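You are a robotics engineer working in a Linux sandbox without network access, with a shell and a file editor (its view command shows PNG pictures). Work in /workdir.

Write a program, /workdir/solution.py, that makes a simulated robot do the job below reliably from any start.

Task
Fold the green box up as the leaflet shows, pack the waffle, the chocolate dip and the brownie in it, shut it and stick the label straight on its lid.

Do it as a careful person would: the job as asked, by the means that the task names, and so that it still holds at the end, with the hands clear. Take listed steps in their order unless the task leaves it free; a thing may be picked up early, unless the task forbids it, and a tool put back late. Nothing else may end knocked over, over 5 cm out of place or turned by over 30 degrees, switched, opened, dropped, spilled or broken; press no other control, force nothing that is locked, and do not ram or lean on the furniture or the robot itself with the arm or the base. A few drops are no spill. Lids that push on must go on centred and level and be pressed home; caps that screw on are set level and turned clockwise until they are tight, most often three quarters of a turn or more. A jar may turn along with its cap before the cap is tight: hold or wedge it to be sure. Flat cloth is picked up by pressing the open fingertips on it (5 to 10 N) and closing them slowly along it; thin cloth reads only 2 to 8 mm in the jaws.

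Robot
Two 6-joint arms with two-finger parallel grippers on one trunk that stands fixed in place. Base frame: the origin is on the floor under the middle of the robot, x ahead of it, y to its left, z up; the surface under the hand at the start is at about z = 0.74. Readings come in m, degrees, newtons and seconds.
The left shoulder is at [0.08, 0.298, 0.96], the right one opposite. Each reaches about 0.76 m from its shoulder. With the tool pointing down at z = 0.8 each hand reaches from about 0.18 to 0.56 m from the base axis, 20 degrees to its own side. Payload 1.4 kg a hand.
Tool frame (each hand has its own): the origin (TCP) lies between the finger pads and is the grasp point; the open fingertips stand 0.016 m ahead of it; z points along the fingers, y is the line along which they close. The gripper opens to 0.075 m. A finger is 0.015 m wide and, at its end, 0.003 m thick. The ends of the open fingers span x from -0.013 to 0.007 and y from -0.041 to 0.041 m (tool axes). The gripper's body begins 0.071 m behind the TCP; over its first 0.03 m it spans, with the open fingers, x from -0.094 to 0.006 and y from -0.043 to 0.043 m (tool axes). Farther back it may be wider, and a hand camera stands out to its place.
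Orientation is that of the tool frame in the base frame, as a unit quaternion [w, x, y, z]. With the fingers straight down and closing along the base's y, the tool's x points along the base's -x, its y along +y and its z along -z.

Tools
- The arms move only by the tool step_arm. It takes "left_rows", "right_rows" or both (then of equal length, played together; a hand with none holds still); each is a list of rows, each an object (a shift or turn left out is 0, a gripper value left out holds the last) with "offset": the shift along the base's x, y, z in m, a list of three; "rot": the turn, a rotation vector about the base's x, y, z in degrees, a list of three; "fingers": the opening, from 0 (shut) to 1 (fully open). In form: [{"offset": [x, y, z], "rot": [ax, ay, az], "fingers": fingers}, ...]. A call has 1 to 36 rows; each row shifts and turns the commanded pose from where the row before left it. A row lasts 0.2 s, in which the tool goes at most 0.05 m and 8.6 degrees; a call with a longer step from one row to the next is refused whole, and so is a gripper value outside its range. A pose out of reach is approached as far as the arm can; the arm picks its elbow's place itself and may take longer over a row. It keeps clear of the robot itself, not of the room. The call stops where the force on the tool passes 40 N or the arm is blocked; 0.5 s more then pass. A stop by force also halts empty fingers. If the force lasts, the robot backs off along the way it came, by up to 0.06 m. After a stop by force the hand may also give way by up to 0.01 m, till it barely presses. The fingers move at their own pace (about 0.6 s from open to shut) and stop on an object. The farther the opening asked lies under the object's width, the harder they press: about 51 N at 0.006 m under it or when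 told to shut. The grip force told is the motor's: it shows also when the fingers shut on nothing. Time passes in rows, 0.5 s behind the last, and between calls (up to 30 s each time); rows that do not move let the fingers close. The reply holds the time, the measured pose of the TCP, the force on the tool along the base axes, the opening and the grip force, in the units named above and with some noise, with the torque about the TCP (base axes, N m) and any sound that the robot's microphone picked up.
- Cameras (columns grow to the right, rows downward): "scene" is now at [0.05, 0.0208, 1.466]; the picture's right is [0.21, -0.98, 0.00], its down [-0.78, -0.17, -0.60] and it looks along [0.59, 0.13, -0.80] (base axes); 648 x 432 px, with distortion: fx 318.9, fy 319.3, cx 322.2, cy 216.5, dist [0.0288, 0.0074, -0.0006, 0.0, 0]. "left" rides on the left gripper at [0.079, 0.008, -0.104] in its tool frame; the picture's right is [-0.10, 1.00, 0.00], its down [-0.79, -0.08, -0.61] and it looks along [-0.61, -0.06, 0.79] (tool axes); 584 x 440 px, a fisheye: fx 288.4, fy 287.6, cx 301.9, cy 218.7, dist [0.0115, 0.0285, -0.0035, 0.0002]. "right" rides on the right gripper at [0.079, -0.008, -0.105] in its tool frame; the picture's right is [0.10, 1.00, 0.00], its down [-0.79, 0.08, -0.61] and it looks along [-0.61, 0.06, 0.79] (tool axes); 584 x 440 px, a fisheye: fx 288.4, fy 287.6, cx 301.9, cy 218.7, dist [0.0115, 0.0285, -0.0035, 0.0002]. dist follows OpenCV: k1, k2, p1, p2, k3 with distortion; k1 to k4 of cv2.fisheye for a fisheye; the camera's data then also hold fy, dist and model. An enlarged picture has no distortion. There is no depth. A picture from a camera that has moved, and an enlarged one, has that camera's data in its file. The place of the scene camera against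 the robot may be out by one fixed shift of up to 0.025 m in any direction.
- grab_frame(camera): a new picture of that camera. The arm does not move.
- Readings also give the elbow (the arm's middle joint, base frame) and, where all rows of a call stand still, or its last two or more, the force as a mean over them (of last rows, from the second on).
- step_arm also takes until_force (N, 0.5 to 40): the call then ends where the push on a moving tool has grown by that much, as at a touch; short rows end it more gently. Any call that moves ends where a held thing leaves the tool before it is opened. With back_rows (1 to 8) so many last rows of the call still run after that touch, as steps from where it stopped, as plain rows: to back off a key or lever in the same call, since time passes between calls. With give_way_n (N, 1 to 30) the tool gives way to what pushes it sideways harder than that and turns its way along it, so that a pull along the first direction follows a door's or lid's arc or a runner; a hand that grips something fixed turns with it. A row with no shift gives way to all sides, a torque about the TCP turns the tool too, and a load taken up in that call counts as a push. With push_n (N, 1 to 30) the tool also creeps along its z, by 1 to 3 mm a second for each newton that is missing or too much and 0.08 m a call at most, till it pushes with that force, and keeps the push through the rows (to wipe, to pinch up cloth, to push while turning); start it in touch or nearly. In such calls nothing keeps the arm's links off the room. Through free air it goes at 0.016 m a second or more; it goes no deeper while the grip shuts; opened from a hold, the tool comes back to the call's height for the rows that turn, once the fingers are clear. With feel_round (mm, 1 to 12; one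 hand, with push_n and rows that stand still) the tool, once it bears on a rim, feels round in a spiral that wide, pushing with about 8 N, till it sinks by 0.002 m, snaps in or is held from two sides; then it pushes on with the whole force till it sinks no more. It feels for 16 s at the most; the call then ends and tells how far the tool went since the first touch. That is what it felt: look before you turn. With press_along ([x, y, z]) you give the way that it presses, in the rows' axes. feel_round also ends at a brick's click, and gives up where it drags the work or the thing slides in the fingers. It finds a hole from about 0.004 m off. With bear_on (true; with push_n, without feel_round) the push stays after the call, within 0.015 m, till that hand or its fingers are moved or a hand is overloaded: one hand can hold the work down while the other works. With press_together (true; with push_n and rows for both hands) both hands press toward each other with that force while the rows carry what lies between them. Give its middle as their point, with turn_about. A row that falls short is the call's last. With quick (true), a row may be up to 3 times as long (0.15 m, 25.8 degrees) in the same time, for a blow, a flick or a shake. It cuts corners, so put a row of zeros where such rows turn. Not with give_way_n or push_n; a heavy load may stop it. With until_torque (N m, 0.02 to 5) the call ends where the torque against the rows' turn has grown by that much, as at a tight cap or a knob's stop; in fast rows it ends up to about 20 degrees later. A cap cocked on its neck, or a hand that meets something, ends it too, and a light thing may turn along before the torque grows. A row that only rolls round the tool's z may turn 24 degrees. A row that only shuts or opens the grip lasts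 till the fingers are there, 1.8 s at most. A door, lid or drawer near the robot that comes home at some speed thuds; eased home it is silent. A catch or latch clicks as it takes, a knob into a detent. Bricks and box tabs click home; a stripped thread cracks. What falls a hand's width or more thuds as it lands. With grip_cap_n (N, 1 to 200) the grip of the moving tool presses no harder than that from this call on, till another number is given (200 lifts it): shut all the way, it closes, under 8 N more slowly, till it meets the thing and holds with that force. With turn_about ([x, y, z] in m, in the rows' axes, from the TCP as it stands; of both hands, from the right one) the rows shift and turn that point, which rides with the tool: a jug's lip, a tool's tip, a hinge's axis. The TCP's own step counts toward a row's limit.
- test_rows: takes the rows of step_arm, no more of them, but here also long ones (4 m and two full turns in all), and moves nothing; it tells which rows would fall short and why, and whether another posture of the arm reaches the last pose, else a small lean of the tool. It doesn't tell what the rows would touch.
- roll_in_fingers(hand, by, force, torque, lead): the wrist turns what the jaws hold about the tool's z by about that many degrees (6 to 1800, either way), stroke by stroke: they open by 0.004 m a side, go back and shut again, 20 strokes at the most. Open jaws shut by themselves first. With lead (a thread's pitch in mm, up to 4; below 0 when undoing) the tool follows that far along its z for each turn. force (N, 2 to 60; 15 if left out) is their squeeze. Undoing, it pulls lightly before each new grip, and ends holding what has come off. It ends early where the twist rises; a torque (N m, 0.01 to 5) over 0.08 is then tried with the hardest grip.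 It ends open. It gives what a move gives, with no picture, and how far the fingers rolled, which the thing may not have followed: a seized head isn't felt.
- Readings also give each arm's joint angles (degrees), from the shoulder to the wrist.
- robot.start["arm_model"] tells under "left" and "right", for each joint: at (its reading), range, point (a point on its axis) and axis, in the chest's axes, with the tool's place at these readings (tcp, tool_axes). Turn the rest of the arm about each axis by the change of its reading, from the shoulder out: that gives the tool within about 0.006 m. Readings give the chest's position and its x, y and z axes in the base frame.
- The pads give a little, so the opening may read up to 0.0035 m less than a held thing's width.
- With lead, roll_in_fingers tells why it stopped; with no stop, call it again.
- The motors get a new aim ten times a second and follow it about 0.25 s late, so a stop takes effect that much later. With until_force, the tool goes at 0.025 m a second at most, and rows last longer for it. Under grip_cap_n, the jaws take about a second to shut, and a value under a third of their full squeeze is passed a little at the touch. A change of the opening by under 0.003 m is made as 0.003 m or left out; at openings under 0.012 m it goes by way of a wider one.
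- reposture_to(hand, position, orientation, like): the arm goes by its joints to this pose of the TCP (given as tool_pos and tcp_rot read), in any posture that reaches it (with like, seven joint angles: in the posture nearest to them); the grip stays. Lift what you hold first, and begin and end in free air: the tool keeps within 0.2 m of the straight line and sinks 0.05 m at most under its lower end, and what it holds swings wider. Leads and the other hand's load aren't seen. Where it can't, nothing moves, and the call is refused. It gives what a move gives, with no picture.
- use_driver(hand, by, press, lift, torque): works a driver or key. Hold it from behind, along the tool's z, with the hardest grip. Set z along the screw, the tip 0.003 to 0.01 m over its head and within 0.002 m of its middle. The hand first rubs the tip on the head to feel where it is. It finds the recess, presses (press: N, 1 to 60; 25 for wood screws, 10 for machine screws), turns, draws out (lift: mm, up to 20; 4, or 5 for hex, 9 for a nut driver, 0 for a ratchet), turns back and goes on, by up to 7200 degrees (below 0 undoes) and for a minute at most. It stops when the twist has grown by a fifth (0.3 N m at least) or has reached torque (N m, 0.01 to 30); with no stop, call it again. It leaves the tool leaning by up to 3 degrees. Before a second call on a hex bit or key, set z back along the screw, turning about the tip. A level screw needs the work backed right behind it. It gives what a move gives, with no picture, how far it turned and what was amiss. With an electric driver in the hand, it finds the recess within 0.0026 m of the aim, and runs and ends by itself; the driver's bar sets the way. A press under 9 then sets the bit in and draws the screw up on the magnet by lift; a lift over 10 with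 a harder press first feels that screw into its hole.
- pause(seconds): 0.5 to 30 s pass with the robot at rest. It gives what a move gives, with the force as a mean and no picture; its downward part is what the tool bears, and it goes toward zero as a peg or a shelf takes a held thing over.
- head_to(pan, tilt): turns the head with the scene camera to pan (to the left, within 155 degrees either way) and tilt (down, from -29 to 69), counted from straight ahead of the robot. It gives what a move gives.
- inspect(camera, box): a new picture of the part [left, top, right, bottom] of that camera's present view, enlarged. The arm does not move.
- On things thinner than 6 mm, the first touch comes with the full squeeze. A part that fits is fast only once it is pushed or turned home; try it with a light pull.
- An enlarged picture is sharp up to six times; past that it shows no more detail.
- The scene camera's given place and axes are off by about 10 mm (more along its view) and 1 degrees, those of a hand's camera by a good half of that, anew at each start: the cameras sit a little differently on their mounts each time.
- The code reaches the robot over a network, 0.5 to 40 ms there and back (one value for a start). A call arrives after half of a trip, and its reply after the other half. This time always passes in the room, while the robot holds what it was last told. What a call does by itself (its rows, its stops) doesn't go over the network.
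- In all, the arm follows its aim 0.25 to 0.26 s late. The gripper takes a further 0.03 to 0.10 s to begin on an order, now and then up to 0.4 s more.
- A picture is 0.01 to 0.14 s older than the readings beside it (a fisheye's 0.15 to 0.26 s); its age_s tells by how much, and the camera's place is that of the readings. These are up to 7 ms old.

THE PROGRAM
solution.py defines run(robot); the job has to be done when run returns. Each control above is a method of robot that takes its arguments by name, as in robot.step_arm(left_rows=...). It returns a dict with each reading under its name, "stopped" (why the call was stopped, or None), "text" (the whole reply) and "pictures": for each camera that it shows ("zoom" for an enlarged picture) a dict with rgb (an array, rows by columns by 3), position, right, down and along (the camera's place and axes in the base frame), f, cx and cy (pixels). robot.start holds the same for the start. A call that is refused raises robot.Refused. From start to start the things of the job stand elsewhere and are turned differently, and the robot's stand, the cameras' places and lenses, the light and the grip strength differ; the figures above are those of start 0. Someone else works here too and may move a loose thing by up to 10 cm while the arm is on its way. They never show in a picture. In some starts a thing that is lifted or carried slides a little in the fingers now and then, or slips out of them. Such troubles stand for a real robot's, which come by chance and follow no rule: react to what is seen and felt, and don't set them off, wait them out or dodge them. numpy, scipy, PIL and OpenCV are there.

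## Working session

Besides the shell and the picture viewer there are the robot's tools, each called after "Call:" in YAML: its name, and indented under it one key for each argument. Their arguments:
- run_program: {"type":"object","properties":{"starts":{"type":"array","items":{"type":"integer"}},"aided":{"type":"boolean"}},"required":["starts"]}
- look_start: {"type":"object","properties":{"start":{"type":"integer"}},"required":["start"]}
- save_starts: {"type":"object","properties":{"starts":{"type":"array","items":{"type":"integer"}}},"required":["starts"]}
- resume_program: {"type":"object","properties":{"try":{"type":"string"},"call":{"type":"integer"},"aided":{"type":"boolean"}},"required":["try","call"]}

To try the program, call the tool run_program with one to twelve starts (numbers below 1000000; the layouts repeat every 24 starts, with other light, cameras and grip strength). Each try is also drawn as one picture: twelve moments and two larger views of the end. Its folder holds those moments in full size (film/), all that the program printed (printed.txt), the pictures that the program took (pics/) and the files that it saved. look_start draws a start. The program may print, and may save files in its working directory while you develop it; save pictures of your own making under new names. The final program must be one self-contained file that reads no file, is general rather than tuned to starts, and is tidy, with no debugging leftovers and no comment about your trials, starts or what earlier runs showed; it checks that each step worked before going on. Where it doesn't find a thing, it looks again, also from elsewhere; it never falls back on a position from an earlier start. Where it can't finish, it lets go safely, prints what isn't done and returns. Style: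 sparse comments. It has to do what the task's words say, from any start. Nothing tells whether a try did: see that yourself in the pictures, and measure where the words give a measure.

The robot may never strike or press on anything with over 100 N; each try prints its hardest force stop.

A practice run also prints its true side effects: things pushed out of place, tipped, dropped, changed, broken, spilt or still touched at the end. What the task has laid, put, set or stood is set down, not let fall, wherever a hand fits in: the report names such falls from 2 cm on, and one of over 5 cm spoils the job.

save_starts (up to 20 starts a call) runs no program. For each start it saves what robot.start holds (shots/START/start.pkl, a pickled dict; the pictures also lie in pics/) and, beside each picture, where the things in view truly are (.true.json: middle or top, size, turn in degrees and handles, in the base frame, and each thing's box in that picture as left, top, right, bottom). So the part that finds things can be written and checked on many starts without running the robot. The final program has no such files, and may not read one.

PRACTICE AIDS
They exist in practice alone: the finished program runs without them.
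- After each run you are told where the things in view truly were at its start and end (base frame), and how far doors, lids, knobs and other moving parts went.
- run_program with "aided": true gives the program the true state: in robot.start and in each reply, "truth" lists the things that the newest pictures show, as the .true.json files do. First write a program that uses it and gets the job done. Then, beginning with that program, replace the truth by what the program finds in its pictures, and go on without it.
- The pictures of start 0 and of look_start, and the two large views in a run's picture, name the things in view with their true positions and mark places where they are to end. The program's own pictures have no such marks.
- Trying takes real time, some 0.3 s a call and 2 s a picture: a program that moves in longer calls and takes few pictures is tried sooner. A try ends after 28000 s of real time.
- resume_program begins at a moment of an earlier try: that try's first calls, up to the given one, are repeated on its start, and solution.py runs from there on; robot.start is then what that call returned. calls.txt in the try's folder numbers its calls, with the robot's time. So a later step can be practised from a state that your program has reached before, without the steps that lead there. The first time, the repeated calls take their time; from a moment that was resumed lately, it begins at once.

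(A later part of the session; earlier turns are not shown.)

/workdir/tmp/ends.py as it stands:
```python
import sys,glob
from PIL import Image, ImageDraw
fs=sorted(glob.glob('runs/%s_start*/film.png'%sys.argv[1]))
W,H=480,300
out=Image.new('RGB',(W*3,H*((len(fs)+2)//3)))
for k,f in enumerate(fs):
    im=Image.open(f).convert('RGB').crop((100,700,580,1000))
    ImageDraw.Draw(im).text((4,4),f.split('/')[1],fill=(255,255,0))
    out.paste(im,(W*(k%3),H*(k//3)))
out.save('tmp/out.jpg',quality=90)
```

Call:
run_program:
  starts: [213,214,215,216,217,218,219,220,221,222,223,224]
  aided: false

```text
start 213: the program ran to its end; ended at 1341 s after 815 calls; force stops 0; side effects: none; picture: runs/099_start213/film.png
truly, at the start (base frame, m): green box middle [0.441, -0.03, 0.741], turned -90.0 degrees; waffle middle [0.589, 0.225, 0.749], turned 52.0 degrees; green box inside top [0.445, -0.03, 0.743], turned -90.0 degrees; chocolate dip middle [0.644, 0.346, 0.748], turned 47.0 degrees; brownie middle [0.511, 0.361, 0.748], turned 21.0 degrees; label middle [0.632, -0.367, 0.815], turned -75.0 degrees; green box right front ear middle [0.347, -0.157, 0.741], turned to -0.0 degrees (shut 90.0, open 0.0); green box front wall middle [0.346, -0.03, 0.741], turned to 0.0 degrees (shut 90.0, open 0.0); green box right outer wall middle [0.441, -0.167, 0.741], turned to 0.0 degrees (shut 90.0, open 0.0); green box right wall top middle [0.441, -0.205, 0.741], turned to 0.0 degrees (shut 90.0, open 0.0); green box right inner wall middle [0.441, -0.241, 0.741], turned to 0.0 degrees (shut 90.0, open 0.0); green box left front ear middle [0.347, 0.098, 0.741], turned to -0.0 degrees (shut 90.0, open 0.0); green box right back ear middle [0.536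, -0.157, 0.741], turned to 0.0 degrees (shut 90.0, open 0.0); green box back wall middle [0.537, -0.03, 0.741], turned to -0.0 degrees (shut 90.0, open 0.0); green box left outer wall middle [0.441, 0.108, 0.741], turned to 0.0 degrees (shut 90.0, open 0.0); green box left wall top middle [0.441, 0.145, 0.741], turned to 0.0 degrees (shut 90.0, open 0.0)
truly, at the end (base frame, m): green box middle [0.454, 0.002, 0.741], turned -94.0 degrees; brownie middle [0.436, 0.036, 0.751], turned -94.0 degrees; label middle [0.449, -0.017, 0.809], turned -93.0 degrees
truly, parts that move: green box right front ear turns from 90 (shut) to 0 (open) degrees: -0 at the start, -78.9 to 172 on the way, 89.5 at the end; green box front wall turns from 90 (shut) to 0 (open) degrees: 0 at the start, 0 to 162 on the way, 89.2 at the end; green box right outer wall turns from 90 (shut) to 0 (open) degrees: 0 at the start, 0 to 91 on the way, 89.6 at the end; green box right wall top turns from 90 (shut) to 0 (open) degrees: 0 at the start, 0 to 97.3 on the way, 87 at the end; green box right inner wall turns from 90 (shut) to 0 (open) degrees: 0 at the start, -0.7 to 110.3 on the way, 92.3 at the end; green box left front ear turns from 90 (shut) to 0 (open) degrees: -0 at the start, -78.9 to 172 on the way, 89.5 at the end; green box right back ear turns from 90 (shut) to 0 (open) degrees: 0 at the start, 0 to 172 on the way, 89.6 at the end; green box back wall turns from 90 (shut) to 0 (open) degrees: -0 at the start, -0 to 91.1 on the way, 91.1 at the end
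The box is packed, shut and labelled.

start 214: the program ran to its end; ended at 1333 s after 868 calls; force stops 0; side effects: none; picture: runs/099_start214/film.png
truly, at the start (base frame, m): green box middle [0.455, -0.012, 0.741], turned -149.0 degrees; waffle middle [0.585, 0.254, 0.749], turned 130.0 degrees; green box inside top [0.457, -0.016, 0.743], turned -149.0 degrees; chocolate dip middle [0.43, 0.383, 0.748], turned -61.0 degrees; brownie middle [0.332, 0.295, 0.748], turned -67.0 degrees; label middle [0.341, -0.365, 0.815], turned -90.0 degrees; green box right outer wall middle [0.337, -0.083, 0.741], turned to 0.0 degrees (shut 90.0, open 0.0); green box right wall top middle [0.305, -0.102, 0.741], turned to 0.0 degrees (shut 90.0, open 0.0); green box right inner wall middle [0.273, -0.121, 0.741], turned to 0.0 degrees (shut 90.0, open 0.0); green box right front ear middle [0.297, 0.003, 0.741], turned to -0.0 degrees (shut 90.0, open 0.0); green box right back ear middle [0.394, -0.158, 0.741], turned to 0.0 degrees (shut 90.0, open 0.0); green box front wall middle [0.406, 0.07, 0.741], turned to 0.0 degrees (shut 90.0, open 0.0); green box back wall middle [0.504, -0.094, 0.741], turned to -0.0 degrees (shut 90.0, open 0.0); green box right lid wing middle [0.452, -0.236, 0.741], turned to 0.0 degrees (shut 90.0, open 0.0); green box left front ear middle [0.516, 0.134, 0.741], turned to -0.0 degrees (shut 90.0, open 0.0); green box lid middle [0.552, -0.175, 0.741], turned to -0.0 degrees (shut 90.0, open 0.0)
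truly, at the end (base frame, m): green box middle [0.437, 0.03, 0.741], turned -82.0 degrees; green box inside top [0.441, 0.03, 0.743], turned -82.0 degrees; brownie middle [0.413, 0.064, 0.751], turned -82.0 degrees; label middle [0.438, 0.01, 0.809], turned -82.0 degrees; label feeder middle [0.379, -0.365, 0.777], turned -90.0 degrees; green box left wall top middle [0.423, 0.129, 0.81], turned to 88.9 degrees (shut 90.0, open 0.0); green box left front ear middle [0.389, 0.124, 0.775], turned to 89.5 degrees (shut 90.0, open 0.0); green box left outer wall middle [0.423, 0.132, 0.776], turned to 89.6 degrees (shut 90.0, open 0.0); green box left inner wall middle [0.424, 0.125, 0.776], turned to 90.5 degrees (shut 90.0, open 0.0); green box left lid wing middle [0.425, 0.12, 0.782], turned to 91.6 degrees (shut 90.0, open 0.0)
truly, parts that move: green box right outer wall turns from 90 (shut) to 0 (open) degrees: 0 at the start, -0.1 to 90.7 on the way, 89.6 at the end; green box right wall top turns from 90 (shut) to 0 (open) degrees: 0 at the start, -0.2 to 98.5 on the way, 88.7 at the end; green box right inner wall turns from 90 (shut) to 0 (open) degrees: 0 at the start, 0 to 112.4 on the way, 90.7 at the end; green box right front ear turns from 90 (shut) to 0 (open) degrees: -0 at the start, -78.9 to 172 on the way, 89.5 at the end; green box right back ear turns from 90 (shut) to 0 (open) degrees: 0 at the start, 0 to 172 on the way, 89.6 at the end; green box front wall turns from 90 (shut) to 0 (open) degrees: 0 at the start, -0.1 to 162 on the way, 89.2 at the end; green box back wall turns from 90 (shut) to 0 (open) degrees: -0 at the start, -0 to 92.2 on the way, 91.1 at the end; green box right lid wing turns from 90 (shut) to 0 (open) degrees: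 0 at the start, -1.5 to 168 on the way, 91.8 at the end
The box is packed, shut and labelled.

start 215: the program ran to its end; ended at 1285 s after 793 calls; force stops 1, the hardest at 40 N; side effects: none; picture: runs/099_start215/film.png
truly, at the start (base frame, m): green box middle [0.541, -0.011, 0.741], turned 115.0 degrees; waffle middle [0.723, 0.314, 0.749], turned 55.0 degrees; green box inside top [0.537, -0.013, 0.743], turned 115.0 degrees; chocolate dip middle [0.428, 0.489, 0.748], turned 120.0 degrees; brownie middle [0.464, 0.333, 0.748], turned 28.0 degrees; label middle [0.384, -0.311, 0.815], turned -74.0 degrees; label feeder middle [0.421, -0.3, 0.777], turned -74.0 degrees; green box left lid wing middle [0.417, -0.197, 0.741], turned to 0.0 degrees (shut 90.0, open 0.0); green box left back ear middle [0.509, -0.167, 0.741], turned to 0.0 degrees (shut 90.0, open 0.0); green box tuck flap middle [0.287, -0.128, 0.741], turned to -0.0 degrees (shut 90.0, open 0.0); green box left inner wall middle [0.629, -0.204, 0.741], turned to 0.0 degrees (shut 90.0, open 0.0); green box lid middle [0.369, -0.09, 0.741], turned to -0.0 degrees (shut 90.0, open 0.0); green box left wall top middle [0.614, -0.171, 0.741], turned to 0.0 degrees (shut 90.0, open 0.0)
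truly, at the end (base frame, m): green box middle [0.437, 0.023, 0.741], turned -89.0 degrees; brownie middle [0.417, 0.055, 0.751], turned -89.0 degrees; label middle [0.437, 0.005, 0.809], turned -90.0 degrees; label feeder middle [0.421, -0.3, 0.777], turned -74.0 degrees; green box left wall top middle [0.436, 0.123, 0.81], turned to 88.6 degrees (shut 90.0, open 0.0); green box left front ear middle [0.401, 0.122, 0.775], turned to 89.5 degrees (shut 90.0, open 0.0)
truly, parts that move: green box left lid wing turns from 90 (shut) to 0 (open) degrees: 0 at the start, -1.4 to 168.1 on the way, 90.7 at the end; green box left back ear turns from 90 (shut) to 0 (open) degrees: 0 at the start, 0 to 172 on the way, 89.5 at the end; green box tuck flap turns from 90 (shut) to 0 (open) degrees: -0 at the start, -0 to 138.4 on the way, 88.5 at the end; green box left inner wall turns from 90 (shut) to 0 (open) degrees: 0 at the start, 0 to 109.1 on the way, 90.8 at the end; green box lid turns from 90 (shut) to 0 (open) degrees: -0 at the start, -4.9 to 91.1 on the way, 91.1 at the end; green box left wall top turns from 90 (shut) to 0 (open) degrees: 0 at the start, 0 to 99.3 on the way, 88.6 at the end; green box right inner wall turns from 90 (shut) to 0 (open) degrees: 0 at the start, 0 to 111.2 on the way, 95.6 at the end; green box back wall turns from 90 (shut) to 0 (open) degrees: -0 at the start, -0 to 92.2 on the way, 91.1 at the end
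The box is packed, shut and labelled.

start 216: the program ran to its end; ended at 1161 s after 724 calls; force stops 0; side effects: none; picture: runs/099_start216/film.png
truly, at the start (base frame, m): green box middle [0.432, 0.085, 0.741], turned -76.0 degrees; waffle middle [0.457, 0.403, 0.749], turned 129.0 degrees; green box inside top [0.435, 0.086, 0.743], turned -76.0 degrees; chocolate dip middle [0.32, 0.573, 0.748], turned -28.0 degrees; brownie middle [0.336, 0.398, 0.748], turned 170.0 degrees; label middle [0.402, -0.283, 0.815], turned -84.0 degrees; label feeder middle [0.439, -0.279, 0.777], turned -84.0 degrees; green box right inner wall middle [0.485, -0.119, 0.741], turned to 0.0 degrees (shut 90.0, open 0.0); green box right front ear middle [0.372, -0.062, 0.741], turned to -0.0 degrees (shut 90.0, open 0.0); green box right wall top middle [0.475, -0.084, 0.741], turned to 0.0 degrees (shut 90.0, open 0.0); green box right outer wall middle [0.466, -0.048, 0.741], turned to 0.0 degrees (shut 90.0, open 0.0); green box left inner wall middle [0.379, 0.29, 0.741], turned to 0.0 degrees (shut 90.0, open 0.0)
truly, at the end (base frame, m): green box middle [0.447, 0.021, 0.741], turned -91.0 degrees; brownie middle [0.428, 0.054, 0.751], turned 89.0 degrees; label middle [0.449, -0.003, 0.809], turned -93.0 degrees; label feeder middle [0.439, -0.279, 0.777], turned -84.0 degrees; green box left wall top middle [0.449, 0.121, 0.81], turned to 88.6 degrees (shut 90.0, open 0.0); green box left front ear middle [0.415, 0.122, 0.775], turned to 89.5 degrees (shut 90.0, open 0.0)
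truly, parts that move: green box right inner wall turns from 90 (shut) to 0 (open) degrees: 0 at the start, 0 to 109.6 on the way, 92.1 at the end; green box right front ear turns from 90 (shut) to 0 (open) degrees: -0 at the start, -78.9 to 172 on the way, 89.5 at the end; green box right wall top turns from 90 (shut) to 0 (open) degrees: 0 at the start, -0.1 to 98.6 on the way, 87.3 at the end; green box right outer wall turns from 90 (shut) to 0 (open) degrees: 0 at the start, 0 to 90.7 on the way, 89.6 at the end; green box left inner wall turns from 90 (shut) to 0 (open) degrees: 0 at the start, 0 to 111.1 on the way, 90.8 at the end; green box left wall top turns from 90 (shut) to 0 (open) degrees: 0 at the start, -0.1 to 99.4 on the way, 88.6 at the end; green box left front ear turns from 90 (shut) to 0 (open) degrees: -0 at the start, -78.9 to 172 on the way, 89.5 at the end; green box left outer wall turns from 90 (shut) to 0 (open) degrees: 0 at the start, -0.4 to 90.5 on the way, 89.6 at the end
The box is packed, shut and labelled.

start 217: the program ran to its end; ended at 1296 s after 822 calls; force stops 0; side effects: box brownie broken; picture: runs/099_start217/film.png
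truly, at the start (base frame, m): green box middle [0.412, 0.06, 0.741], turned -147.0 degrees; waffle middle [0.518, 0.432, 0.749], turned 133.0 degrees; green box inside top [0.414, 0.056, 0.743], turned -147.0 degrees; chocolate dip middle [0.34, 0.303, 0.748], turned 6.0 degrees; brownie middle [0.26, 0.512, 0.748], turned -56.0 degrees; label middle [0.467, -0.302, 0.815], turned -122.0 degrees; green box right wall top middle [0.264, -0.034, 0.741], turned to 0.0 degrees (shut 90.0, open 0.0); green box right outer wall middle [0.296, -0.014, 0.741], turned to 0.0 degrees (shut 90.0, open 0.0); green box right inner wall middle [0.234, -0.054, 0.741], turned to 0.0 degrees (shut 90.0, open 0.0); green box right back ear middle [0.355, -0.088, 0.741], turned to 0.0 degrees (shut 90.0, open 0.0); green box right front ear middle [0.254, 0.07, 0.741], turned to -0.0 degrees (shut 90.0, open 0.0); green box front wall middle [0.36, 0.14, 0.741], turned to 0.0 degrees (shut 90.0, open 0.0); green box left front ear middle [0.468, 0.208, 0.741], turned to -0.0 degrees (shut 90.0, open 0.0); green box back wall middle [0.463, -0.021, 0.741], turned to -0.0 degrees (shut 90.0, open 0.0); green box right lid wing middle [0.415, -0.164, 0.741], turned to 0.0 degrees (shut 90.0, open 0.0); green box lid middle [0.514, -0.1, 0.741], turned to -0.0 degrees (shut 90.0, open 0.0)
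truly, at the end (base frame, m): green box middle [0.423, 0.024, 0.741], turned -86.0 degrees; brownie middle [0.405, 0.056, 0.751], turned -86.0 degrees; label middle [0.425, 0.003, 0.809], turned -87.0 degrees; label feeder middle [0.499, -0.322, 0.777], turned -122.0 degrees; green box left wall top middle [0.416, 0.124, 0.81], turned to 90.1 degrees (shut 90.0, open 0.0); green box left front ear middle [0.382, 0.121, 0.775], turned to 89.5 degrees (shut 90.0, open 0.0); green box left outer wall middle [0.416, 0.127, 0.776], turned to 89.6 degrees (shut 90.0, open 0.0); green box left inner wall middle [0.417, 0.12, 0.776], turned to 89.3 degrees (shut 90.0, open 0.0); green box left lid wing middle [0.418, 0.116, 0.782], turned to 89.1 degrees (shut 90.0, open 0.0)
truly, parts that move: green box right wall top turns from 90 (shut) to 0 (open) degrees: 0 at the start, -0.1 to 98.6 on the way, 87.6 at the end; green box right outer wall turns from 90 (shut) to 0 (open) degrees: 0 at the start, 0 to 90.8 on the way, 89.6 at the end; green box right inner wall turns from 90 (shut) to 0 (open) degrees: 0 at the start, -0.5 to 110.1 on the way, 91.8 at the end; green box right back ear turns from 90 (shut) to 0 (open) degrees: 0 at the start, 0 to 172 on the way, 89.6 at the end; green box right front ear turns from 90 (shut) to 0 (open) degrees: -0 at the start, -78.9 to 172 on the way, 89.5 at the end; green box front wall turns from 90 (shut) to 0 (open) degrees: 0 at the start, 0 to 162.1 on the way, 89.2 at the end; green box left front ear turns from 90 (shut) to 0 (open) degrees: -0 at the start, -78.9 to 172 on the way, 89.5 at the end; green box back wall turns from 90 (shut) to 0 (open) degrees: -0 at the start, -0 to 92.2 on the way, 91.1 at the end
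The box is packed, shut and labelled.

start 218: the program ran to its end; ended at 1445 s after 934 calls; force stops 1, the hardest at 40 N; side effects: none; picture: runs/099_start218/film.png
truly, at the start (base frame, m): green box middle [0.404, -0.057, 0.741], turned -89.0 degrees; waffle middle [0.737, 0.215, 0.749], turned 39.0 degrees; green box inside top [0.408, -0.057, 0.743], turned -89.0 degrees; chocolate dip middle [0.379, 0.241, 0.748], turned -14.0 degrees; brownie middle [0.619, 0.247, 0.748], turned 58.0 degrees; label middle [0.387, -0.423, 0.815], turned -121.0 degrees; green box front wall middle [0.309, -0.058, 0.741], turned to 0.0 degrees (shut 90.0, open 0.0); green box right front ear middle [0.312, -0.186, 0.741], turned to -0.0 degrees (shut 90.0, open 0.0); green box right outer wall middle [0.406, -0.194, 0.741], turned to 0.0 degrees (shut 90.0, open 0.0); green box right wall top middle [0.407, -0.232, 0.741], turned to 0.0 degrees (shut 90.0, open 0.0); green box right inner wall middle [0.407, -0.268, 0.741], turned to 0.0 degrees (shut 90.0, open 0.0); green box left front ear middle [0.308, 0.069, 0.741], turned to -0.0 degrees (shut 90.0, open 0.0); green box right back ear middle [0.5, -0.183, 0.741], turned to 0.0 degrees (shut 90.0, open 0.0); green box back wall middle [0.5, -0.055, 0.741], turned to -0.0 degrees (shut 90.0, open 0.0); green box left outer wall middle [0.402, 0.081, 0.741], turned to 0.0 degrees (shut 90.0, open 0.0); green box left wall top middle [0.401, 0.118, 0.741], turned to 0.0 degrees (shut 90.0, open 0.0)
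truly, at the end (base frame, m): green box middle [0.433, 0.019, 0.741], turned -90.0 degrees; brownie middle [0.414, 0.054, 0.751], turned 90.0 degrees; label middle [0.439, -0.005, 0.809], turned -89.0 degrees; label feeder middle [0.42, -0.442, 0.777], turned -121.0 degrees; green box left wall top middle [0.432, 0.119, 0.81], turned to 87.7 degrees (shut 90.0, open 0.0); green box left front ear middle [0.398, 0.119, 0.775], turned to 89.5 degrees (shut 90.0, open 0.0)
truly, parts that move: green box front wall turns from 90 (shut) to 0 (open) degrees: 0 at the start, 0 to 161.9 on the way, 89.2 at the end; green box right front ear turns from 90 (shut) to 0 (open) degrees: -0 at the start, -78.9 to 172 on the way, 89.5 at the end; green box right outer wall turns from 90 (shut) to 0 (open) degrees: 0 at the start, 0 to 90.6 on the way, 89.6 at the end; green box right wall top turns from 90 (shut) to 0 (open) degrees: 0 at the start, 0 to 99.2 on the way, 90.4 at the end; green box right inner wall turns from 90 (shut) to 0 (open) degrees: 0 at the start, 0 to 110.6 on the way, 89 at the end; green box left front ear turns from 90 (shut) to 0 (open) degrees: -0 at the start, -78.9 to 172 on the way, 89.5 at the end; green box right back ear turns from 90 (shut) to 0 (open) degrees: 0 at the start, 0 to 172 on the way, 89.6 at the end; green box back wall turns from 90 (shut) to 0 (open) degrees: -0 at the start, -0 to 92.2 on the way, 91.1 at the end
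The box is packed, shut and labelled.

start 219: the program ran to its end; ended at 1306 s after 912 calls; force stops 0; side effects: none; picture: runs/099_start219/film.png
truly, at the start (base frame, m): green box middle [0.322, 0.001, 0.741], turned -81.0 degrees; waffle middle [0.607, 0.261, 0.749], turned -84.0 degrees; green box inside top [0.326, 0.002, 0.743], turned -81.0 degrees; chocolate dip middle [0.375, 0.326, 0.748], turned -84.0 degrees; brownie middle [0.274, 0.312, 0.748], turned 22.0 degrees; label middle [0.316, -0.376, 0.815], turned -101.0 degrees; green box left inner wall middle [0.289, 0.21, 0.741], turned to 0.0 degrees (shut 90.0, open 0.0); green box left wall top middle [0.295, 0.174, 0.741], turned to 0.0 degrees (shut 90.0, open 0.0); green box front wall middle [0.228, -0.014, 0.741], turned to 0.0 degrees (shut 90.0, open 0.0); green box left back ear middle [0.395, 0.142, 0.741], turned to 0.0 degrees (shut 90.0, open 0.0); green box right front ear middle [0.249, -0.139, 0.741], turned to -0.0 degrees (shut 90.0, open 0.0); green box left outer wall middle [0.301, 0.137, 0.741], turned to 0.0 degrees (shut 90.0, open 0.0); green box right outer wall middle [0.344, -0.134, 0.741], turned to 0.0 degrees (shut 90.0, open 0.0); green box left lid wing middle [0.491, 0.147, 0.741], turned to 0.0 degrees (shut 90.0, open 0.0); green box right wall top middle [0.35, -0.171, 0.741], turned to 0.0 degrees (shut 90.0, open 0.0); green box back wall middle [0.417, 0.016, 0.741], turned to -0.0 degrees (shut 90.0, open 0.0)
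truly, at the end (base frame, m): green box middle [0.445, 0.025, 0.741], turned -83.0 degrees; brownie middle [0.421, 0.056, 0.751], turned -83.0 degrees; label middle [0.449, 0.004, 0.809], turned -83.0 degrees; label feeder middle [0.353, -0.383, 0.777], turned -102.0 degrees; green box left wall top middle [0.432, 0.125, 0.81], turned to 88.9 degrees (shut 90.0, open 0.0); green box left front ear middle [0.398, 0.12, 0.775], turned to 89.5 degrees (shut 90.0, open 0.0)
truly, parts that move: green box left inner wall turns from 90 (shut) to 0 (open) degrees: 0 at the start, -0.4 to 110.3 on the way, 90.5 at the end; green box left wall top turns from 90 (shut) to 0 (open) degrees: 0 at the start, -0.2 to 99.3 on the way, 88.9 at the end; green box front wall turns from 90 (shut) to 0 (open) degrees: 0 at the start, 0 to 162 on the way, 89.2 at the end; green box left back ear turns from 90 (shut) to 0 (open) degrees: 0 at the start, 0 to 172 on the way, 89.5 at the end; green box right front ear turns from 90 (shut) to 0 (open) degrees: -0 at the start, -78.9 to 172 on the way, 89.5 at the end; green box left outer wall turns from 90 (shut) to 0 (open) degrees: 0 at the start, -0.3 to 90.5 on the way, 89.6 at the end; green box right outer wall turns from 90 (shut) to 0 (open) degrees: 0 at the start, 0 to 90.9 on the way, 89.6 at the end; green box left lid wing turns from 90 (shut) to 0 (open) degrees: 0 at the start, -1.5 to 171.7 on the way, 89.1 at the end
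The box is packed, shut and labelled.

start 220: the program ran to its end; ended at 1236 s after 819 calls; force stops 0; side effects: none; picture: runs/099_start220/film.png
truly, at the start (base frame, m): green box middle [0.465, -0.068, 0.741], turned -49.0 degrees; waffle middle [0.615, 0.276, 0.749], turned -153.0 degrees; green box inside top [0.468, -0.066, 0.743], turned -49.0 degrees; chocolate dip middle [0.406, 0.312, 0.748], turned 69.0 degrees; brownie middle [0.42, 0.2, 0.748], turned 177.0 degrees; label middle [0.491, -0.455, 0.815], turned -99.0 degrees; green box front wall middle [0.393, -0.13, 0.741], turned to 0.0 degrees (shut 90.0, open 0.0); green box left front ear middle [0.31, -0.033, 0.741], turned to -0.0 degrees (shut 90.0, open 0.0); green box left outer wall middle [0.375, 0.036, 0.741], turned to 0.0 degrees (shut 90.0, open 0.0); green box right front ear middle [0.477, -0.226, 0.741], turned to -0.0 degrees (shut 90.0, open 0.0); green box left wall top middle [0.351, 0.064, 0.741], turned to 0.0 degrees (shut 90.0, open 0.0); green box left inner wall middle [0.327, 0.092, 0.741], turned to 0.0 degrees (shut 90.0, open 0.0); green box right outer wall middle [0.555, -0.172, 0.741], turned to 0.0 degrees (shut 90.0, open 0.0); green box back wall middle [0.537, -0.006, 0.741], turned to -0.0 degrees (shut 90.0, open 0.0); green box left back ear middle [0.453, 0.09, 0.741], turned to 0.0 degrees (shut 90.0, open 0.0); green box right wall top middle [0.579, -0.201, 0.741], turned to 0.0 degrees (shut 90.0, open 0.0)
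truly, at the end (base frame, m): green box middle [0.428, 0.023, 0.741], turned -90.0 degrees; brownie middle [0.409, 0.055, 0.751], turned 90.0 degrees; label middle [0.43, 0.009, 0.809], turned -93.0 degrees; label feeder middle [0.528, -0.461, 0.777], turned -99.0 degrees; green box left wall top middle [0.429, 0.123, 0.809], turned to 92.5 degrees (shut 90.0, open 0.0); green box left front ear middle [0.394, 0.123, 0.775], turned to 89.5 degrees (shut 90.0, open 0.0)
truly, parts that move: green box front wall turns from 90 (shut) to 0 (open) degrees: 0 at the start, 0 to 162.1 on the way, 89.2 at the end; green box left front ear turns from 90 (shut) to 0 (open) degrees: -0 at the start, -78.9 to 172 on the way, 89.5 at the end; green box left outer wall turns from 90 (shut) to 0 (open) degrees: 0 at the start, -0.4 to 90.6 on the way, 89.6 at the end; green box right front ear turns from 90 (shut) to 0 (open) degrees: -0 at the start, -78.9 to 172 on the way, 89.5 at the end; green box left wall top turns from 90 (shut) to 0 (open) degrees: 0 at the start, -0.3 to 99.2 on the way, 92.5 at the end; green box left inner wall turns from 90 (shut) to 0 (open) degrees: 0 at the start, 0 to 111.1 on the way, 86.9 at the end; green box right outer wall turns from 90 (shut) to 0 (open) degrees: 0 at the start, 0 to 90.5 on the way, 89.6 at the end; green box back wall turns from 90 (shut) to 0 (open) degrees: -0 at the start, -0 to 92.2 on the way, 91.1 at the end
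The box is packed, shut and labelled.

start 221: the program ran to its end; ended at 1282 s after 766 calls; force stops 0; side effects: none; picture: runs/099_start221/film.png
truly, at the start (base frame, m): green box middle [0.42, 0.042, 0.741], turned -87.0 degrees; waffle middle [0.511, 0.356, 0.749], turned 88.0 degrees; green box inside top [0.424, 0.042, 0.743], turned -87.0 degrees; chocolate dip middle [0.608, 0.376, 0.748], turned 37.0 degrees; brownie middle [0.407, 0.443, 0.748], turned 129.0 degrees; label middle [0.521, -0.252, 0.815], turned -119.0 degrees; label feeder middle [0.554, -0.271, 0.777], turned -119.0 degrees; green box right inner wall middle [0.43, -0.169, 0.741], turned to 0.0 degrees (shut 90.0, open 0.0); green box right wall top middle [0.429, -0.133, 0.741], turned to 0.0 degrees (shut 90.0, open 0.0); green box right front ear middle [0.332, -0.09, 0.741], turned to -0.0 degrees (shut 90.0, open 0.0); green box right outer wall middle [0.427, -0.095, 0.741], turned to 0.0 degrees (shut 90.0, open 0.0); green box left inner wall middle [0.409, 0.253, 0.741], turned to 0.0 degrees (shut 90.0, open 0.0); green box right back ear middle [0.52, -0.081, 0.741], turned to 0.0 degrees (shut 90.0, open 0.0)
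truly, at the end (base frame, m): green box middle [0.439, 0.013, 0.741], turned -90.0 degrees; brownie middle [0.42, 0.047, 0.751], turned 90.0 degrees; label middle [0.434, -0.004, 0.809], turned -91.0 degrees; label feeder middle [0.554, -0.271, 0.777], turned -120.0 degrees; green box left wall top middle [0.439, 0.113, 0.81], turned to 88.0 degrees (shut 90.0, open 0.0); green box left front ear middle [0.405, 0.113, 0.775], turned to 89.5 degrees (shut 90.0, open 0.0)
truly, parts that move: green box right inner wall turns from 90 (shut) to 0 (open) degrees: 0 at the start, 0 to 112.1 on the way, 89.9 at the end; green box right wall top turns from 90 (shut) to 0 (open) degrees: 0 at the start, 0 to 95.2 on the way, 89.5 at the end; green box right front ear turns from 90 (shut) to 0 (open) degrees: -0 at the start, -78.9 to 172 on the way, 89.5 at the end; green box right outer wall turns from 90 (shut) to 0 (open) degrees: 0 at the start, 0 to 90.9 on the way, 89.6 at the end; green box left inner wall turns from 90 (shut) to 0 (open) degrees: 0 at the start, 0 to 112.3 on the way, 91.4 at the end; green box right back ear turns from 90 (shut) to 0 (open) degrees: 0 at the start, 0 to 172 on the way, 89.6 at the end; green box left wall top turns from 90 (shut) to 0 (open) degrees: 0 at the start, -0.2 to 99.2 on the way, 88 at the end; green box left front ear turns from 90 (shut) to 0 (open) degrees: -0 at the start, -78.9 to 172 on the way, 89.5 at the end
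The box is packed, shut and labelled.

start 222: the program ran to its end; ended at 1254 s after 814 calls; force stops 0; side effects: none; picture: runs/099_start222/film.png
truly, at the start (base frame, m): green box middle [0.464, 0.207, 0.741], turned 160.0 degrees; waffle middle [0.487, 0.477, 0.749], turned 83.0 degrees; green box inside top [0.463, 0.203, 0.743], turned 160.0 degrees; chocolate dip middle [0.34, 0.428, 0.748], turned -86.0 degrees; brownie middle [0.276, 0.526, 0.748], turned -27.0 degrees; label middle [0.31, -0.199, 0.815], turned -95.0 degrees; green box right lid wing middle [0.289, 0.069, 0.741], turned to 0.0 degrees (shut 90.0, open 0.0); green box tuck flap middle [0.368, -0.056, 0.741], turned to -0.0 degrees (shut 90.0, open 0.0); green box lid middle [0.399, 0.029, 0.741], turned to -0.0 degrees (shut 90.0, open 0.0); green box right back ear middle [0.312, 0.162, 0.741], turned to 0.0 degrees (shut 90.0, open 0.0); label feeder middle [0.348, -0.202, 0.777], turned -95.0 degrees; green box back wall middle [0.432, 0.117, 0.741], turned to -0.0 degrees (shut 90.0, open 0.0); green box left lid wing middle [0.509, -0.012, 0.741], turned to 0.0 degrees (shut 90.0, open 0.0); green box right outer wall middle [0.335, 0.254, 0.741], turned to 0.0 degrees (shut 90.0, open 0.0); green box right wall top middle [0.3, 0.267, 0.741], turned to 0.0 degrees (shut 90.0, open 0.0); green box right inner wall middle [0.266, 0.28, 0.741], turned to 0.0 degrees (shut 90.0, open 0.0)
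truly, at the end (base frame, m): green box middle [0.445, 0.021, 0.741], turned -92.0 degrees; label middle [0.442, 0.0, 0.809], turned -92.0 degrees; label feeder middle [0.348, -0.202, 0.777], turned -95.0 degrees; green box left wall top middle [0.449, 0.121, 0.81], turned to 84.8 degrees (shut 90.0, open 0.0); green box left front ear middle [0.415, 0.123, 0.775], turned to 89.5 degrees (shut 90.0, open 0.0)
truly, parts that move: green box right lid wing turns from 90 (shut) to 0 (open) degrees: 0 at the start, -1.5 to 166.4 on the way, 89.1 at the end; green box tuck flap turns from 90 (shut) to 0 (open) degrees: -0 at the start, -0 to 135.7 on the way, 88.5 at the end; green box lid turns from 90 (shut) to 0 (open) degrees: -0 at the start, -5.1 to 91.1 on the way, 91.1 at the end; green box right back ear turns from 90 (shut) to 0 (open) degrees: 0 at the start, 0 to 172 on the way, 89.6 at the end; green box back wall turns from 90 (shut) to 0 (open) degrees: -0 at the start, -0.1 to 92.2 on the way, 91.1 at the end; green box left lid wing turns from 90 (shut) to 0 (open) degrees: 0 at the start, -1.5 to 168.6 on the way, 89.2 at the end; green box right outer wall turns from 90 (shut) to 0 (open) degrees: 0 at the start, 0 to 90.5 on the way, 89.6 at the end; green box right wall top turns from 90 (shut) to 0 (open) degrees: 0 at the start, -0.2 to 99.3 on the way, 90.9 at the end
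The box is packed, shut and labelled.

start 223: the program ran to its end; ended at 1599 s after 957 calls; force stops 0; side effects: none; picture: runs/099_start223/film.png
truly, at the start (base frame, m): green box middle [0.425, 0.117, 0.741], turned -94.0 degrees; waffle middle [0.759, 0.313, 0.749], turned 55.0 degrees; green box inside top [0.429, 0.117, 0.743], turned -94.0 degrees; chocolate dip middle [0.424, 0.485, 0.748], turned -162.0 degrees; brownie middle [0.576, 0.411, 0.748], turned 15.0 degrees; label middle [0.537, -0.223, 0.815], turned -90.0 degrees; green box right front ear middle [0.323, -0.004, 0.741], turned to -0.0 degrees (shut 90.0, open 0.0); green box left front ear middle [0.34, 0.251, 0.741], turned to -0.0 degrees (shut 90.0, open 0.0); green box right wall top middle [0.414, -0.057, 0.741], turned to 0.0 degrees (shut 90.0, open 0.0); green box right outer wall middle [0.416, -0.02, 0.741], turned to 0.0 degrees (shut 90.0, open 0.0); green box right inner wall middle [0.412, -0.094, 0.741], turned to 0.0 degrees (shut 90.0, open 0.0); green box front wall middle [0.33, 0.124, 0.741], turned to 0.0 degrees (shut 90.0, open 0.0); green box left wall top middle [0.437, 0.292, 0.741], turned to 0.0 degrees (shut 90.0, open 0.0); green box left inner wall middle [0.439, 0.329, 0.741], turned to 0.0 degrees (shut 90.0, open 0.0); green box left outer wall middle [0.434, 0.255, 0.741], turned to 0.0 degrees (shut 90.0, open 0.0); green box right back ear middle [0.511, -0.016, 0.741], turned to 0.0 degrees (shut 90.0, open 0.0)
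truly, at the end (base frame, m): green box middle [0.434, 0.01, 0.741], turned -89.0 degrees; brownie middle [0.415, 0.046, 0.751], turned 91.0 degrees; label middle [0.432, -0.01, 0.809], turned -89.0 degrees; green box left wall top middle [0.432, 0.11, 0.81], turned to 89.1 degrees (shut 90.0, open 0.0); green box left front ear middle [0.398, 0.11, 0.775], turned to 89.5 degrees (shut 90.0, open 0.0)
truly, parts that move: green box right front ear turns from 90 (shut) to 0 (open) degrees: -0 at the start, -78.9 to 172 on the way, 89.6 at the end; green box left front ear turns from 90 (shut) to 0 (open) degrees: -0 at the start, -78.9 to 172 on the way, 89.5 at the end; green box right wall top turns from 90 (shut) to 0 (open) degrees: 0 at the start, -0.2 to 99 on the way, 87.4 at the end; green box right outer wall turns from 90 (shut) to 0 (open) degrees: 0 at the start, 0 to 90.6 on the way, 89.6 at the end; green box right inner wall turns from 90 (shut) to 0 (open) degrees: 0 at the start, -1.4 to 111 on the way, 92 at the end; green box front wall turns from 90 (shut) to 0 (open) degrees: 0 at the start, 0 to 162.1 on the way, 89.2 at the end; green box left wall top turns from 90 (shut) to 0 (open) degrees: 0 at the start, -0.2 to 99 on the way, 89.1 at the end; green box left inner wall turns from 90 (shut) to 0 (open) degrees: 0 at the start, 0 to 111.3 on the way, 90.3 at the end
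The box is packed, shut and labelled.

start 224: the program ran to its end; ended at 1303 s after 819 calls; force stops 1, the hardest at 65 N; side effects: none; picture: runs/099_start224/film.png
truly, at the start (base frame, m): green box middle [0.393, -0.035, 0.741], turned -96.0 degrees; waffle middle [0.613, 0.253, 0.749], turned 59.0 degrees; green box inside top [0.397, -0.035, 0.743], turned -96.0 degrees; chocolate dip middle [0.513, 0.387, 0.748], turned 101.0 degrees; brownie middle [0.4, 0.296, 0.748], turned 111.0 degrees; label middle [0.363, -0.458, 0.815], turned -65.0 degrees; green box right front ear middle [0.286, -0.151, 0.741], turned to -0.0 degrees (shut 90.0, open 0.0); green box left inner wall middle [0.416, 0.176, 0.741], turned to 0.0 degrees (shut 90.0, open 0.0); green box left wall top middle [0.412, 0.139, 0.741], turned to 0.0 degrees (shut 90.0, open 0.0); green box left front ear middle [0.313, 0.102, 0.741], turned to -0.0 degrees (shut 90.0, open 0.0); green box right outer wall middle [0.379, -0.171, 0.741], turned to 0.0 degrees (shut 90.0, open 0.0); green box front wall middle [0.299, -0.024, 0.741], turned to 0.0 degrees (shut 90.0, open 0.0); green box left outer wall middle [0.408, 0.102, 0.741], turned to 0.0 degrees (shut 90.0, open 0.0); green box right wall top middle [0.375, -0.208, 0.741], turned to 0.0 degrees (shut 90.0, open 0.0); green box right inner wall middle [0.371, -0.245, 0.741], turned to 0.0 degrees (shut 90.0, open 0.0); green box right back ear middle [0.473, -0.172, 0.741], turned to 0.0 degrees (shut 90.0, open 0.0)
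truly, at the end (base frame, m): green box middle [0.451, 0.017, 0.741], turned -85.0 degrees; brownie middle [0.429, 0.046, 0.751], turned 96.0 degrees; label middle [0.455, -0.006, 0.809], turned -85.0 degrees; label feeder middle [0.398, -0.441, 0.777], turned -65.0 degrees; green box left wall top middle [0.442, 0.117, 0.81], turned to 89.2 degrees (shut 90.0, open 0.0); green box left front ear middle [0.408, 0.113, 0.775], turned to 89.5 degrees (shut 90.0, open 0.0)
truly, parts that move: green box right front ear turns from 90 (shut) to 0 (open) degrees: -0 at the start, -78.9 to 172 on the way, 89.5 at the end; green box left inner wall turns from 90 (shut) to 0 (open) degrees: 0 at the start, 0 to 109.7 on the way, 90.2 at the end; green box left wall top turns from 90 (shut) to 0 (open) degrees: 0 at the start, -0.2 to 99.2 on the way, 89.2 at the end; green box left front ear turns from 90 (shut) to 0 (open) degrees: -0 at the start, -78.9 to 172 on the way, 89.5 at the end; green box right outer wall turns from 90 (shut) to 0 (open) degrees: 0 at the start, 0 to 91.6 on the way, 89.6 at the end; green box front wall turns from 90 (shut) to 0 (open) degrees: 0 at the start, 0 to 162.1 on the way, 89.2 at the end; green box left outer wall turns from 90 (shut) to 0 (open) degrees: 0 at the start, -0.4 to 90.5 on the way, 89.6 at the end; green box right wall top turns from 90 (shut) to 0 (open) degrees: 0 at the start, 0 to 90.7 on the way, 88.1 at the end
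The box is packed, shut and labelled.
```

```bash
cd /workdir && python3 tmp/ends.py 099; ls runs/099_start217 | head; wc -l runs/099_start217/calls.txt; sed -n 1,6p runs/099_start217/calls.txt | cut -c1-300; cat tmp/mv.py; cat src/56_food.py
```

```text
calls.txt
film
film.png
pics
printed.txt
solution.py
822 runs/099_start217/calls.txt
1 3.3 s step_arm
2 4.4 s head_to
3 4.4 s grab_frame
4 8.4 s step_arm
5 8.4 s grab_frame
6 10.3 s step_arm
exec(open('/workdir/tmp/off.py').read())
run,a,b=sys.argv[1],int(sys.argv[2]),int(sys.argv[3]); d=glob.glob('runs/%s*'%run)[0]
j=load(d+'/ck_end.pkl'); M=pickle.load(open(d+'/moves.pkl','rb'))
vs=sorted(glob.glob(d+'/v*.pkl')); v=[f for f in vs if int(os.path.basename(f)[1:4])<=a]; B=pickle.load(open(v[-1],'rb'))['B'] if v else j.B
for m in M:
    if len(m)>8 and a<=m[8]<=b:
        arm=j.left if m[0]=='left' else j.right; arm.way=m[7]; arm.strain=m[10]
        q=arm.chain.ik(m[2],m[3])[0]; T=inv(B)@arm.true_pose(q); G=inv(B)@m[9]
        tips=[apply(T,TIP+[0,s*m[11]/2,0])*1000 for s in (-1,1)]
        print(m[8],m[0][0],'tips',*np.round(tips,1)[:1+(m[11]>0.01)],'lag',np.round((apply(G,TIP)-apply(T,TIP))*1000,1),'F',np.round(B[:3,:3].T@m[4]),'q',np.round(np.degrees(q)).astype(int),m[12])
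# ---------------------------------------------------------------- food

GENTLE = 3.5


def grasp(turn, lean, along=0):
    """The hand in a thing's frame: jaws across its width at turn 0, leaning toward the camera's side."""
    low = 3 + 7 * abs(np.sin(np.radians(lean)))
    return pose(R=rz(turn)) @ tool(mm(along + (9 - low) * tan(lean), 0, low), (tan(lean), 0, -1), (-1, 0, 0))


def span(name, G):
    return FOOD[name][int(abs(G[1, 1]) > 0.7)]


class Packer(Slider):
    def can_take(self, name, F, G, tight=False):
        """Whether the left hand can go to this grasp, clear of the box and with its open fingers clear of the other food."""
        fingers = apply(F @ G, grid((-0.02, 0, 0.008), (-0.043, -0.035, 0.035, 0.043)) + TIP)
        if any(distance(P, FOOD[other], fingers).min() < 0.003 for other, P in self.food.items() if other != name):
            return False
        q, ease = self.left.comfort(self.as_reached(name, F) @ G)
        return ease > 2 and min(self.left.room(q, box).min() for box in (self.obstacles(), self.open_box)) > self.berth - 0.018 * tight

    def packing(self, name, F):
        """A grasp for this food at F, and the hand's pose in the box frame that sets it down; None if there is none.

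        The hand has to lean toward the box's front, so that its wrist stays off the upright lid."""
        if name == "waffle":
            tilted = pose(mm(-10, 27, 0)) @ hinge(mm(0, -28, 0), (1, 0, 0), np.radians(18))
            choices = [(grasp(turn, lean), tilted @ grasp(0, lean)) for lean in (12, 20, 4) for turn in (0, 180)]
        elif name == "brownie":
            choices = [(grasp(turn, lean), pose(mm(-36, -16, 0), rz(90)) @ grasp(0, lean)) for lean in (17, 21) for turn in (90, 270)]
        else:
            tilted = pose(mm(44, -19, 0)) @ hinge(mm(-22, 0, 0), (0, -1, 0), np.radians(7)) @ pose(R=rz(90))
            ahead = np.degrees(np.arctan2(F[1, 3] - 0.3, F[0, 3] - 0.06)) - yaw_of(F)
            choices = [(grasp(ahead + turn, lean), tilted @ grasp(0, lean)) for lean in (17, 21) for turn in (0, -30, 30, -60, 60, -90, 90)]
        return next(((G, T) for G, T in choices if self.can_take(name, F, G)), None)

    def grasps(self, name, tight=False):
        """Any grasps that serve to move this food on the table, the best first."""
        turns = range(0, 360, 20) if name == "chocolate dip" else (0, 180, 90, 270) if name == "brownie" else (0, 180)
        leans = (0, 14, -14, 28, -28, 38, -38, 46)
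        for along in (0, -20, 20, -40, 40) if name == "waffle" else (0,):
            yield from (G for lean in leans for turn in turns for G in [grasp(turn, lean, along)] if self.can_take(name, self.food[name], G, tight))

    def free_places(self, name, taken):
        """Places on the table for this food that are clear of the points `taken`, the nearest first."""
        now, size = self.food[name], FOOD[name]
        others = [apply(F, patch(FOOD[other] + 0.02)) for other, F in self.food.items() if other != name]
        taken = np.concatenate([taken] + others)
        places = [pose([x, y, TABLE], rz(yaw_of(now) + turn)) for turn in range(-90, 91, 30)
                  for x in np.arange(self.table_front + 0.04, 0.6, 0.02) for y in np.arange(0.15, 0.56, 0.02)]
        for F in sorted(places, key=lambda F: gap(F, now) @ np.array([1, 0.001]) + 0.5 * abs(F[0, 3] - 0.42)):
            x, y, _ = apply(F, patch(size, 1)).T
            if x.min() > self.table_front + 0.015 and y.max() < self.table_left - 0.025 and distance(F, size, taken).min() > 0.016:
                yield F

    def has_food(self):
        return self.left.width > 0.025

    def take_up(self, name, G):
        """Looks again from just above, then grips; False if the food isn't in the jaws."""
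        arm = self.left
        self.approach(arm, raised(self.as_reached(name, self.food[name]) @ G, 0.04), 1.0, tolerance=None)
        F = self.look_closely(name)
        if F is None or arm.comfort(F @ G)[1] < -4:
            return False
        T = F @ G
        for height, step, tolerance in ((0.026, 0.012, 0.002), (0.004, 0.005, 0.0015)):
            self.go({arm: raised(T, height)}, step=step)
            if arm.lag[2] < -0.01 and arm.force[2] > 5 and arm.room(arm.q, self.obstacles()).min() < 0.045:
                self.berth = min(self.berth + 0.008, 0.04)
                return False
            self.settle([arm], tolerance)
        if arm.lag[2] < -0.005:
            return False
        self.go({arm: [raised(T, -0.005)] * 2}, step=0.003)
        T = raised(T, np.clip(0.003 - 0.005 - arm.lag[2], -0.002, 0.006))
        self.go({arm: T}, step=0.003, tolerance=0.0025)
        self.grip(arm, 0.0, grip_cap_n=GENTLE)
        self.trace("gripped " + name, arm)
        if self.has_food() and arm.width < span(name, G) + 0.006:
            arm.cargo = apply(inv(G), patch(FOOD[name] - 0.016, 0.02) + mm(0, 0, 9))
            self.go({arm: raised(arm.goal, 0.03)}, step=0.01)
            return True
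        self.grip(arm, 1.0)
        return False

    def carry(self, path, clear):
        """Carries the food over to the first of these poses of the hand, and slowly through the others."""
        arm = self.left
        self.play({arm: self.transit(arm, lifted(arm.goal, clear), lifted(path[0], clear))})
        self.settle([arm], 0.002)
        for T in path:
            if not self.has_food() or np.linalg.norm(arm.lag) > 0.015:
                raise Stopped("the food has slipped out or met something")
            self.go({arm: T}, step=0.012 if T is path[0] else 0.005, tolerance=0.002)

    def set_down(self, name, G, path, clear, opening):
        """Lets the food go at the end of this path; if it can't get there, where it was taken from."""
        arm = self.left
        try:
            self.carry(path, clear)
        except Trouble:
            if self.has_food():
                T = self.as_reached(name, self.food[name]) @ G
                self.carry([raised(T, 0.02), T], clear)
            raise
        finally:
            arm.cargo = arm.cargo[:0]
        self.trace("set down", arm)
        self.grip(arm, min(1.0, (arm.width + opening) / OPEN))

    def move_aside(self, name, taken):
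        """Moves food to a free place, if possible one from which it can be packed."""
        grasps = list(islice(self.grasps(name), 6)) or list(islice(self.grasps(name, tight=True), 6))
        if not grasps:
            return self.pull_in(name, taken)
        places = list(islice(((F, G) for F in self.free_places(name, taken) for G in islice((G for G in grasps if self.can_take(name, F, G)), 1)), 150))
        if not places:
            raise Trouble("there is no free place for the %s" % name)
        F, G = next((found for errors in ((0.018, -0.012), (0,)) for found in places
                     if all(self.packing(name, shifted(found[0], [dx, 0, 0])) for dx in errors)), places[0])
        if self.take_up(name, G):
            seen, found = self.misses[name]
            T = shifted(F @ G, (found - seen)[:3, 3] * max(0, 1 - gap(F, seen)[0] / 0.2))
            self.set_down(name, G, [raised(T, 0.02), T], 0.04, OPEN)
            self.food[name] = F
        self.go({self.left: raised(self.left.goal, 0.05)}, step=0.012)

    def pull_in(self, name, taken):
        """Draws food that is too far off for a grasp toward the robot, with a fingertip lightly on its top.

        Rolled on its side, the hand reaches farther before its camera meets the table, but has to press harder."""
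        arm, size, F = self.left, FOOD[name], self.as_reached(name, self.food[name])
        shoulder = np.r_[arm.chain.points[0, :2], TABLE + size[2]]
        rolled = distance(F, size, shoulder) > 0.65
        hand, press = (pose(mm(-3, 0, 0), rz(-100)), 3.1) if rolled else (pose(mm(-6, 0, 0)), 2)

        def touch(F):
            choices = []
            for inset in (0.024, 0.018, 0.012, 0.007)[not rolled:]:
                spots = apply(F, patch(np.maximum(size - np.array([2.5, 2, 0]) * inset, 0.002), 0.04) + [0, 0, size[2]])
                spot = min(spots, key=lambda p: np.linalg.norm(p - shoulder))
                out = unit(spot - shoulder)
                for lean in range(20, 57 if rolled else 53, 2):
                    T = tool(spot, out * tan(lean) - [0, 0, 1], -out) @ hand
                    ease = arm.comfort(T)[1]
                    choices.append(((min(ease, -5), inset, min(ease, 2)), T))
            return max(choices, key=lambda choice: choice[0])[1]

        T = touch(F)
        spot = apply(T, TIP)
        way = np.array([0.5, max(spot[1], self.place[1, 3] + 0.27), spot[2]]) - spot
        lane = np.concatenate([apply(shifted(self.food[name], k * way), patch(size + 0.03)) for k in np.linspace(0, 1.2, 9)])
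        for other, F in self.food.items():
            if other != name and distance(F, FOOD[other], lane).min() < 0 and next(self.grasps(other), None) is not None:
                return self.move_aside(other, np.r_[taken, lane])
        self.approach(arm, raised(T, 0.03), 0.0, clear=0.06, tolerance=None)
        F = self.look_closely(name)
        if F is not None:
            T = touch(F)
            self.go({arm: raised(T, 0.008)}, step=0.008, tolerance=0.002)
            self.go({arm: T}, step=0.003, loads={arm: [0, 0, -press]})
            self.trace("touch", arm)
            self.go({arm: shifted(T, 0.1 * way)}, step=0.006, loads={arm: 0.75 * press * unit(way) - [0, 0, press]})
            self.go({arm: shifted(T, way)}, step=0.01, loads={arm: 1.5 * unit(way) - [0, 0, 2]})
            self.trace("pulled", arm)
        self.go({arm: shifted(arm.goal, [-0.015, 0, 0.05])}, step=0.012, loads={arm: np.zeros(3)})

    def pack(self, name):
        """Lowers the food in front of its place, then pushes it back, which leaves room for the tuck flap."""
        arm = self.left
        G, T = self.packing(name, self.food[name])
        if not self.take_up(name, G):
            return
        T = self.B @ T
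        if name == "waffle":
            self.set_down(name, G, [shifted(T, self.force(0, v, z) / 1000) for v, z in ((-20, 80), (-5, 22), (0, 0))], 0.095, 0.008)
            self.play({arm: [shifted(T, self.force(0, -0.002, 0.004))] * 2})
            self.grip(arm, (FOOD[name][1] - 0.006) / OPEN, grip_cap_n=GENTLE)
            self.trace("pushed", arm)
            self.grip(arm, (FOOD[name][1] + 0.004) / OPEN)
        else:
            path = [shifted(T, self.force(0, v, z) / 1000) for v, z in ((-3, 75), (-11, 26), (-10, 4), (0, 1))]
            self.set_down(name, G, path, 0.095, span(name, G) + 0.008 - arm.width)
        self.packed.add(name)
        self.go({arm: [shifted(arm.goal, -0.02 * T[:3, 2]), raised(shifted(arm.goal, -0.04 * T[:3, 2]), 0.06)]}, step=0.012)
```

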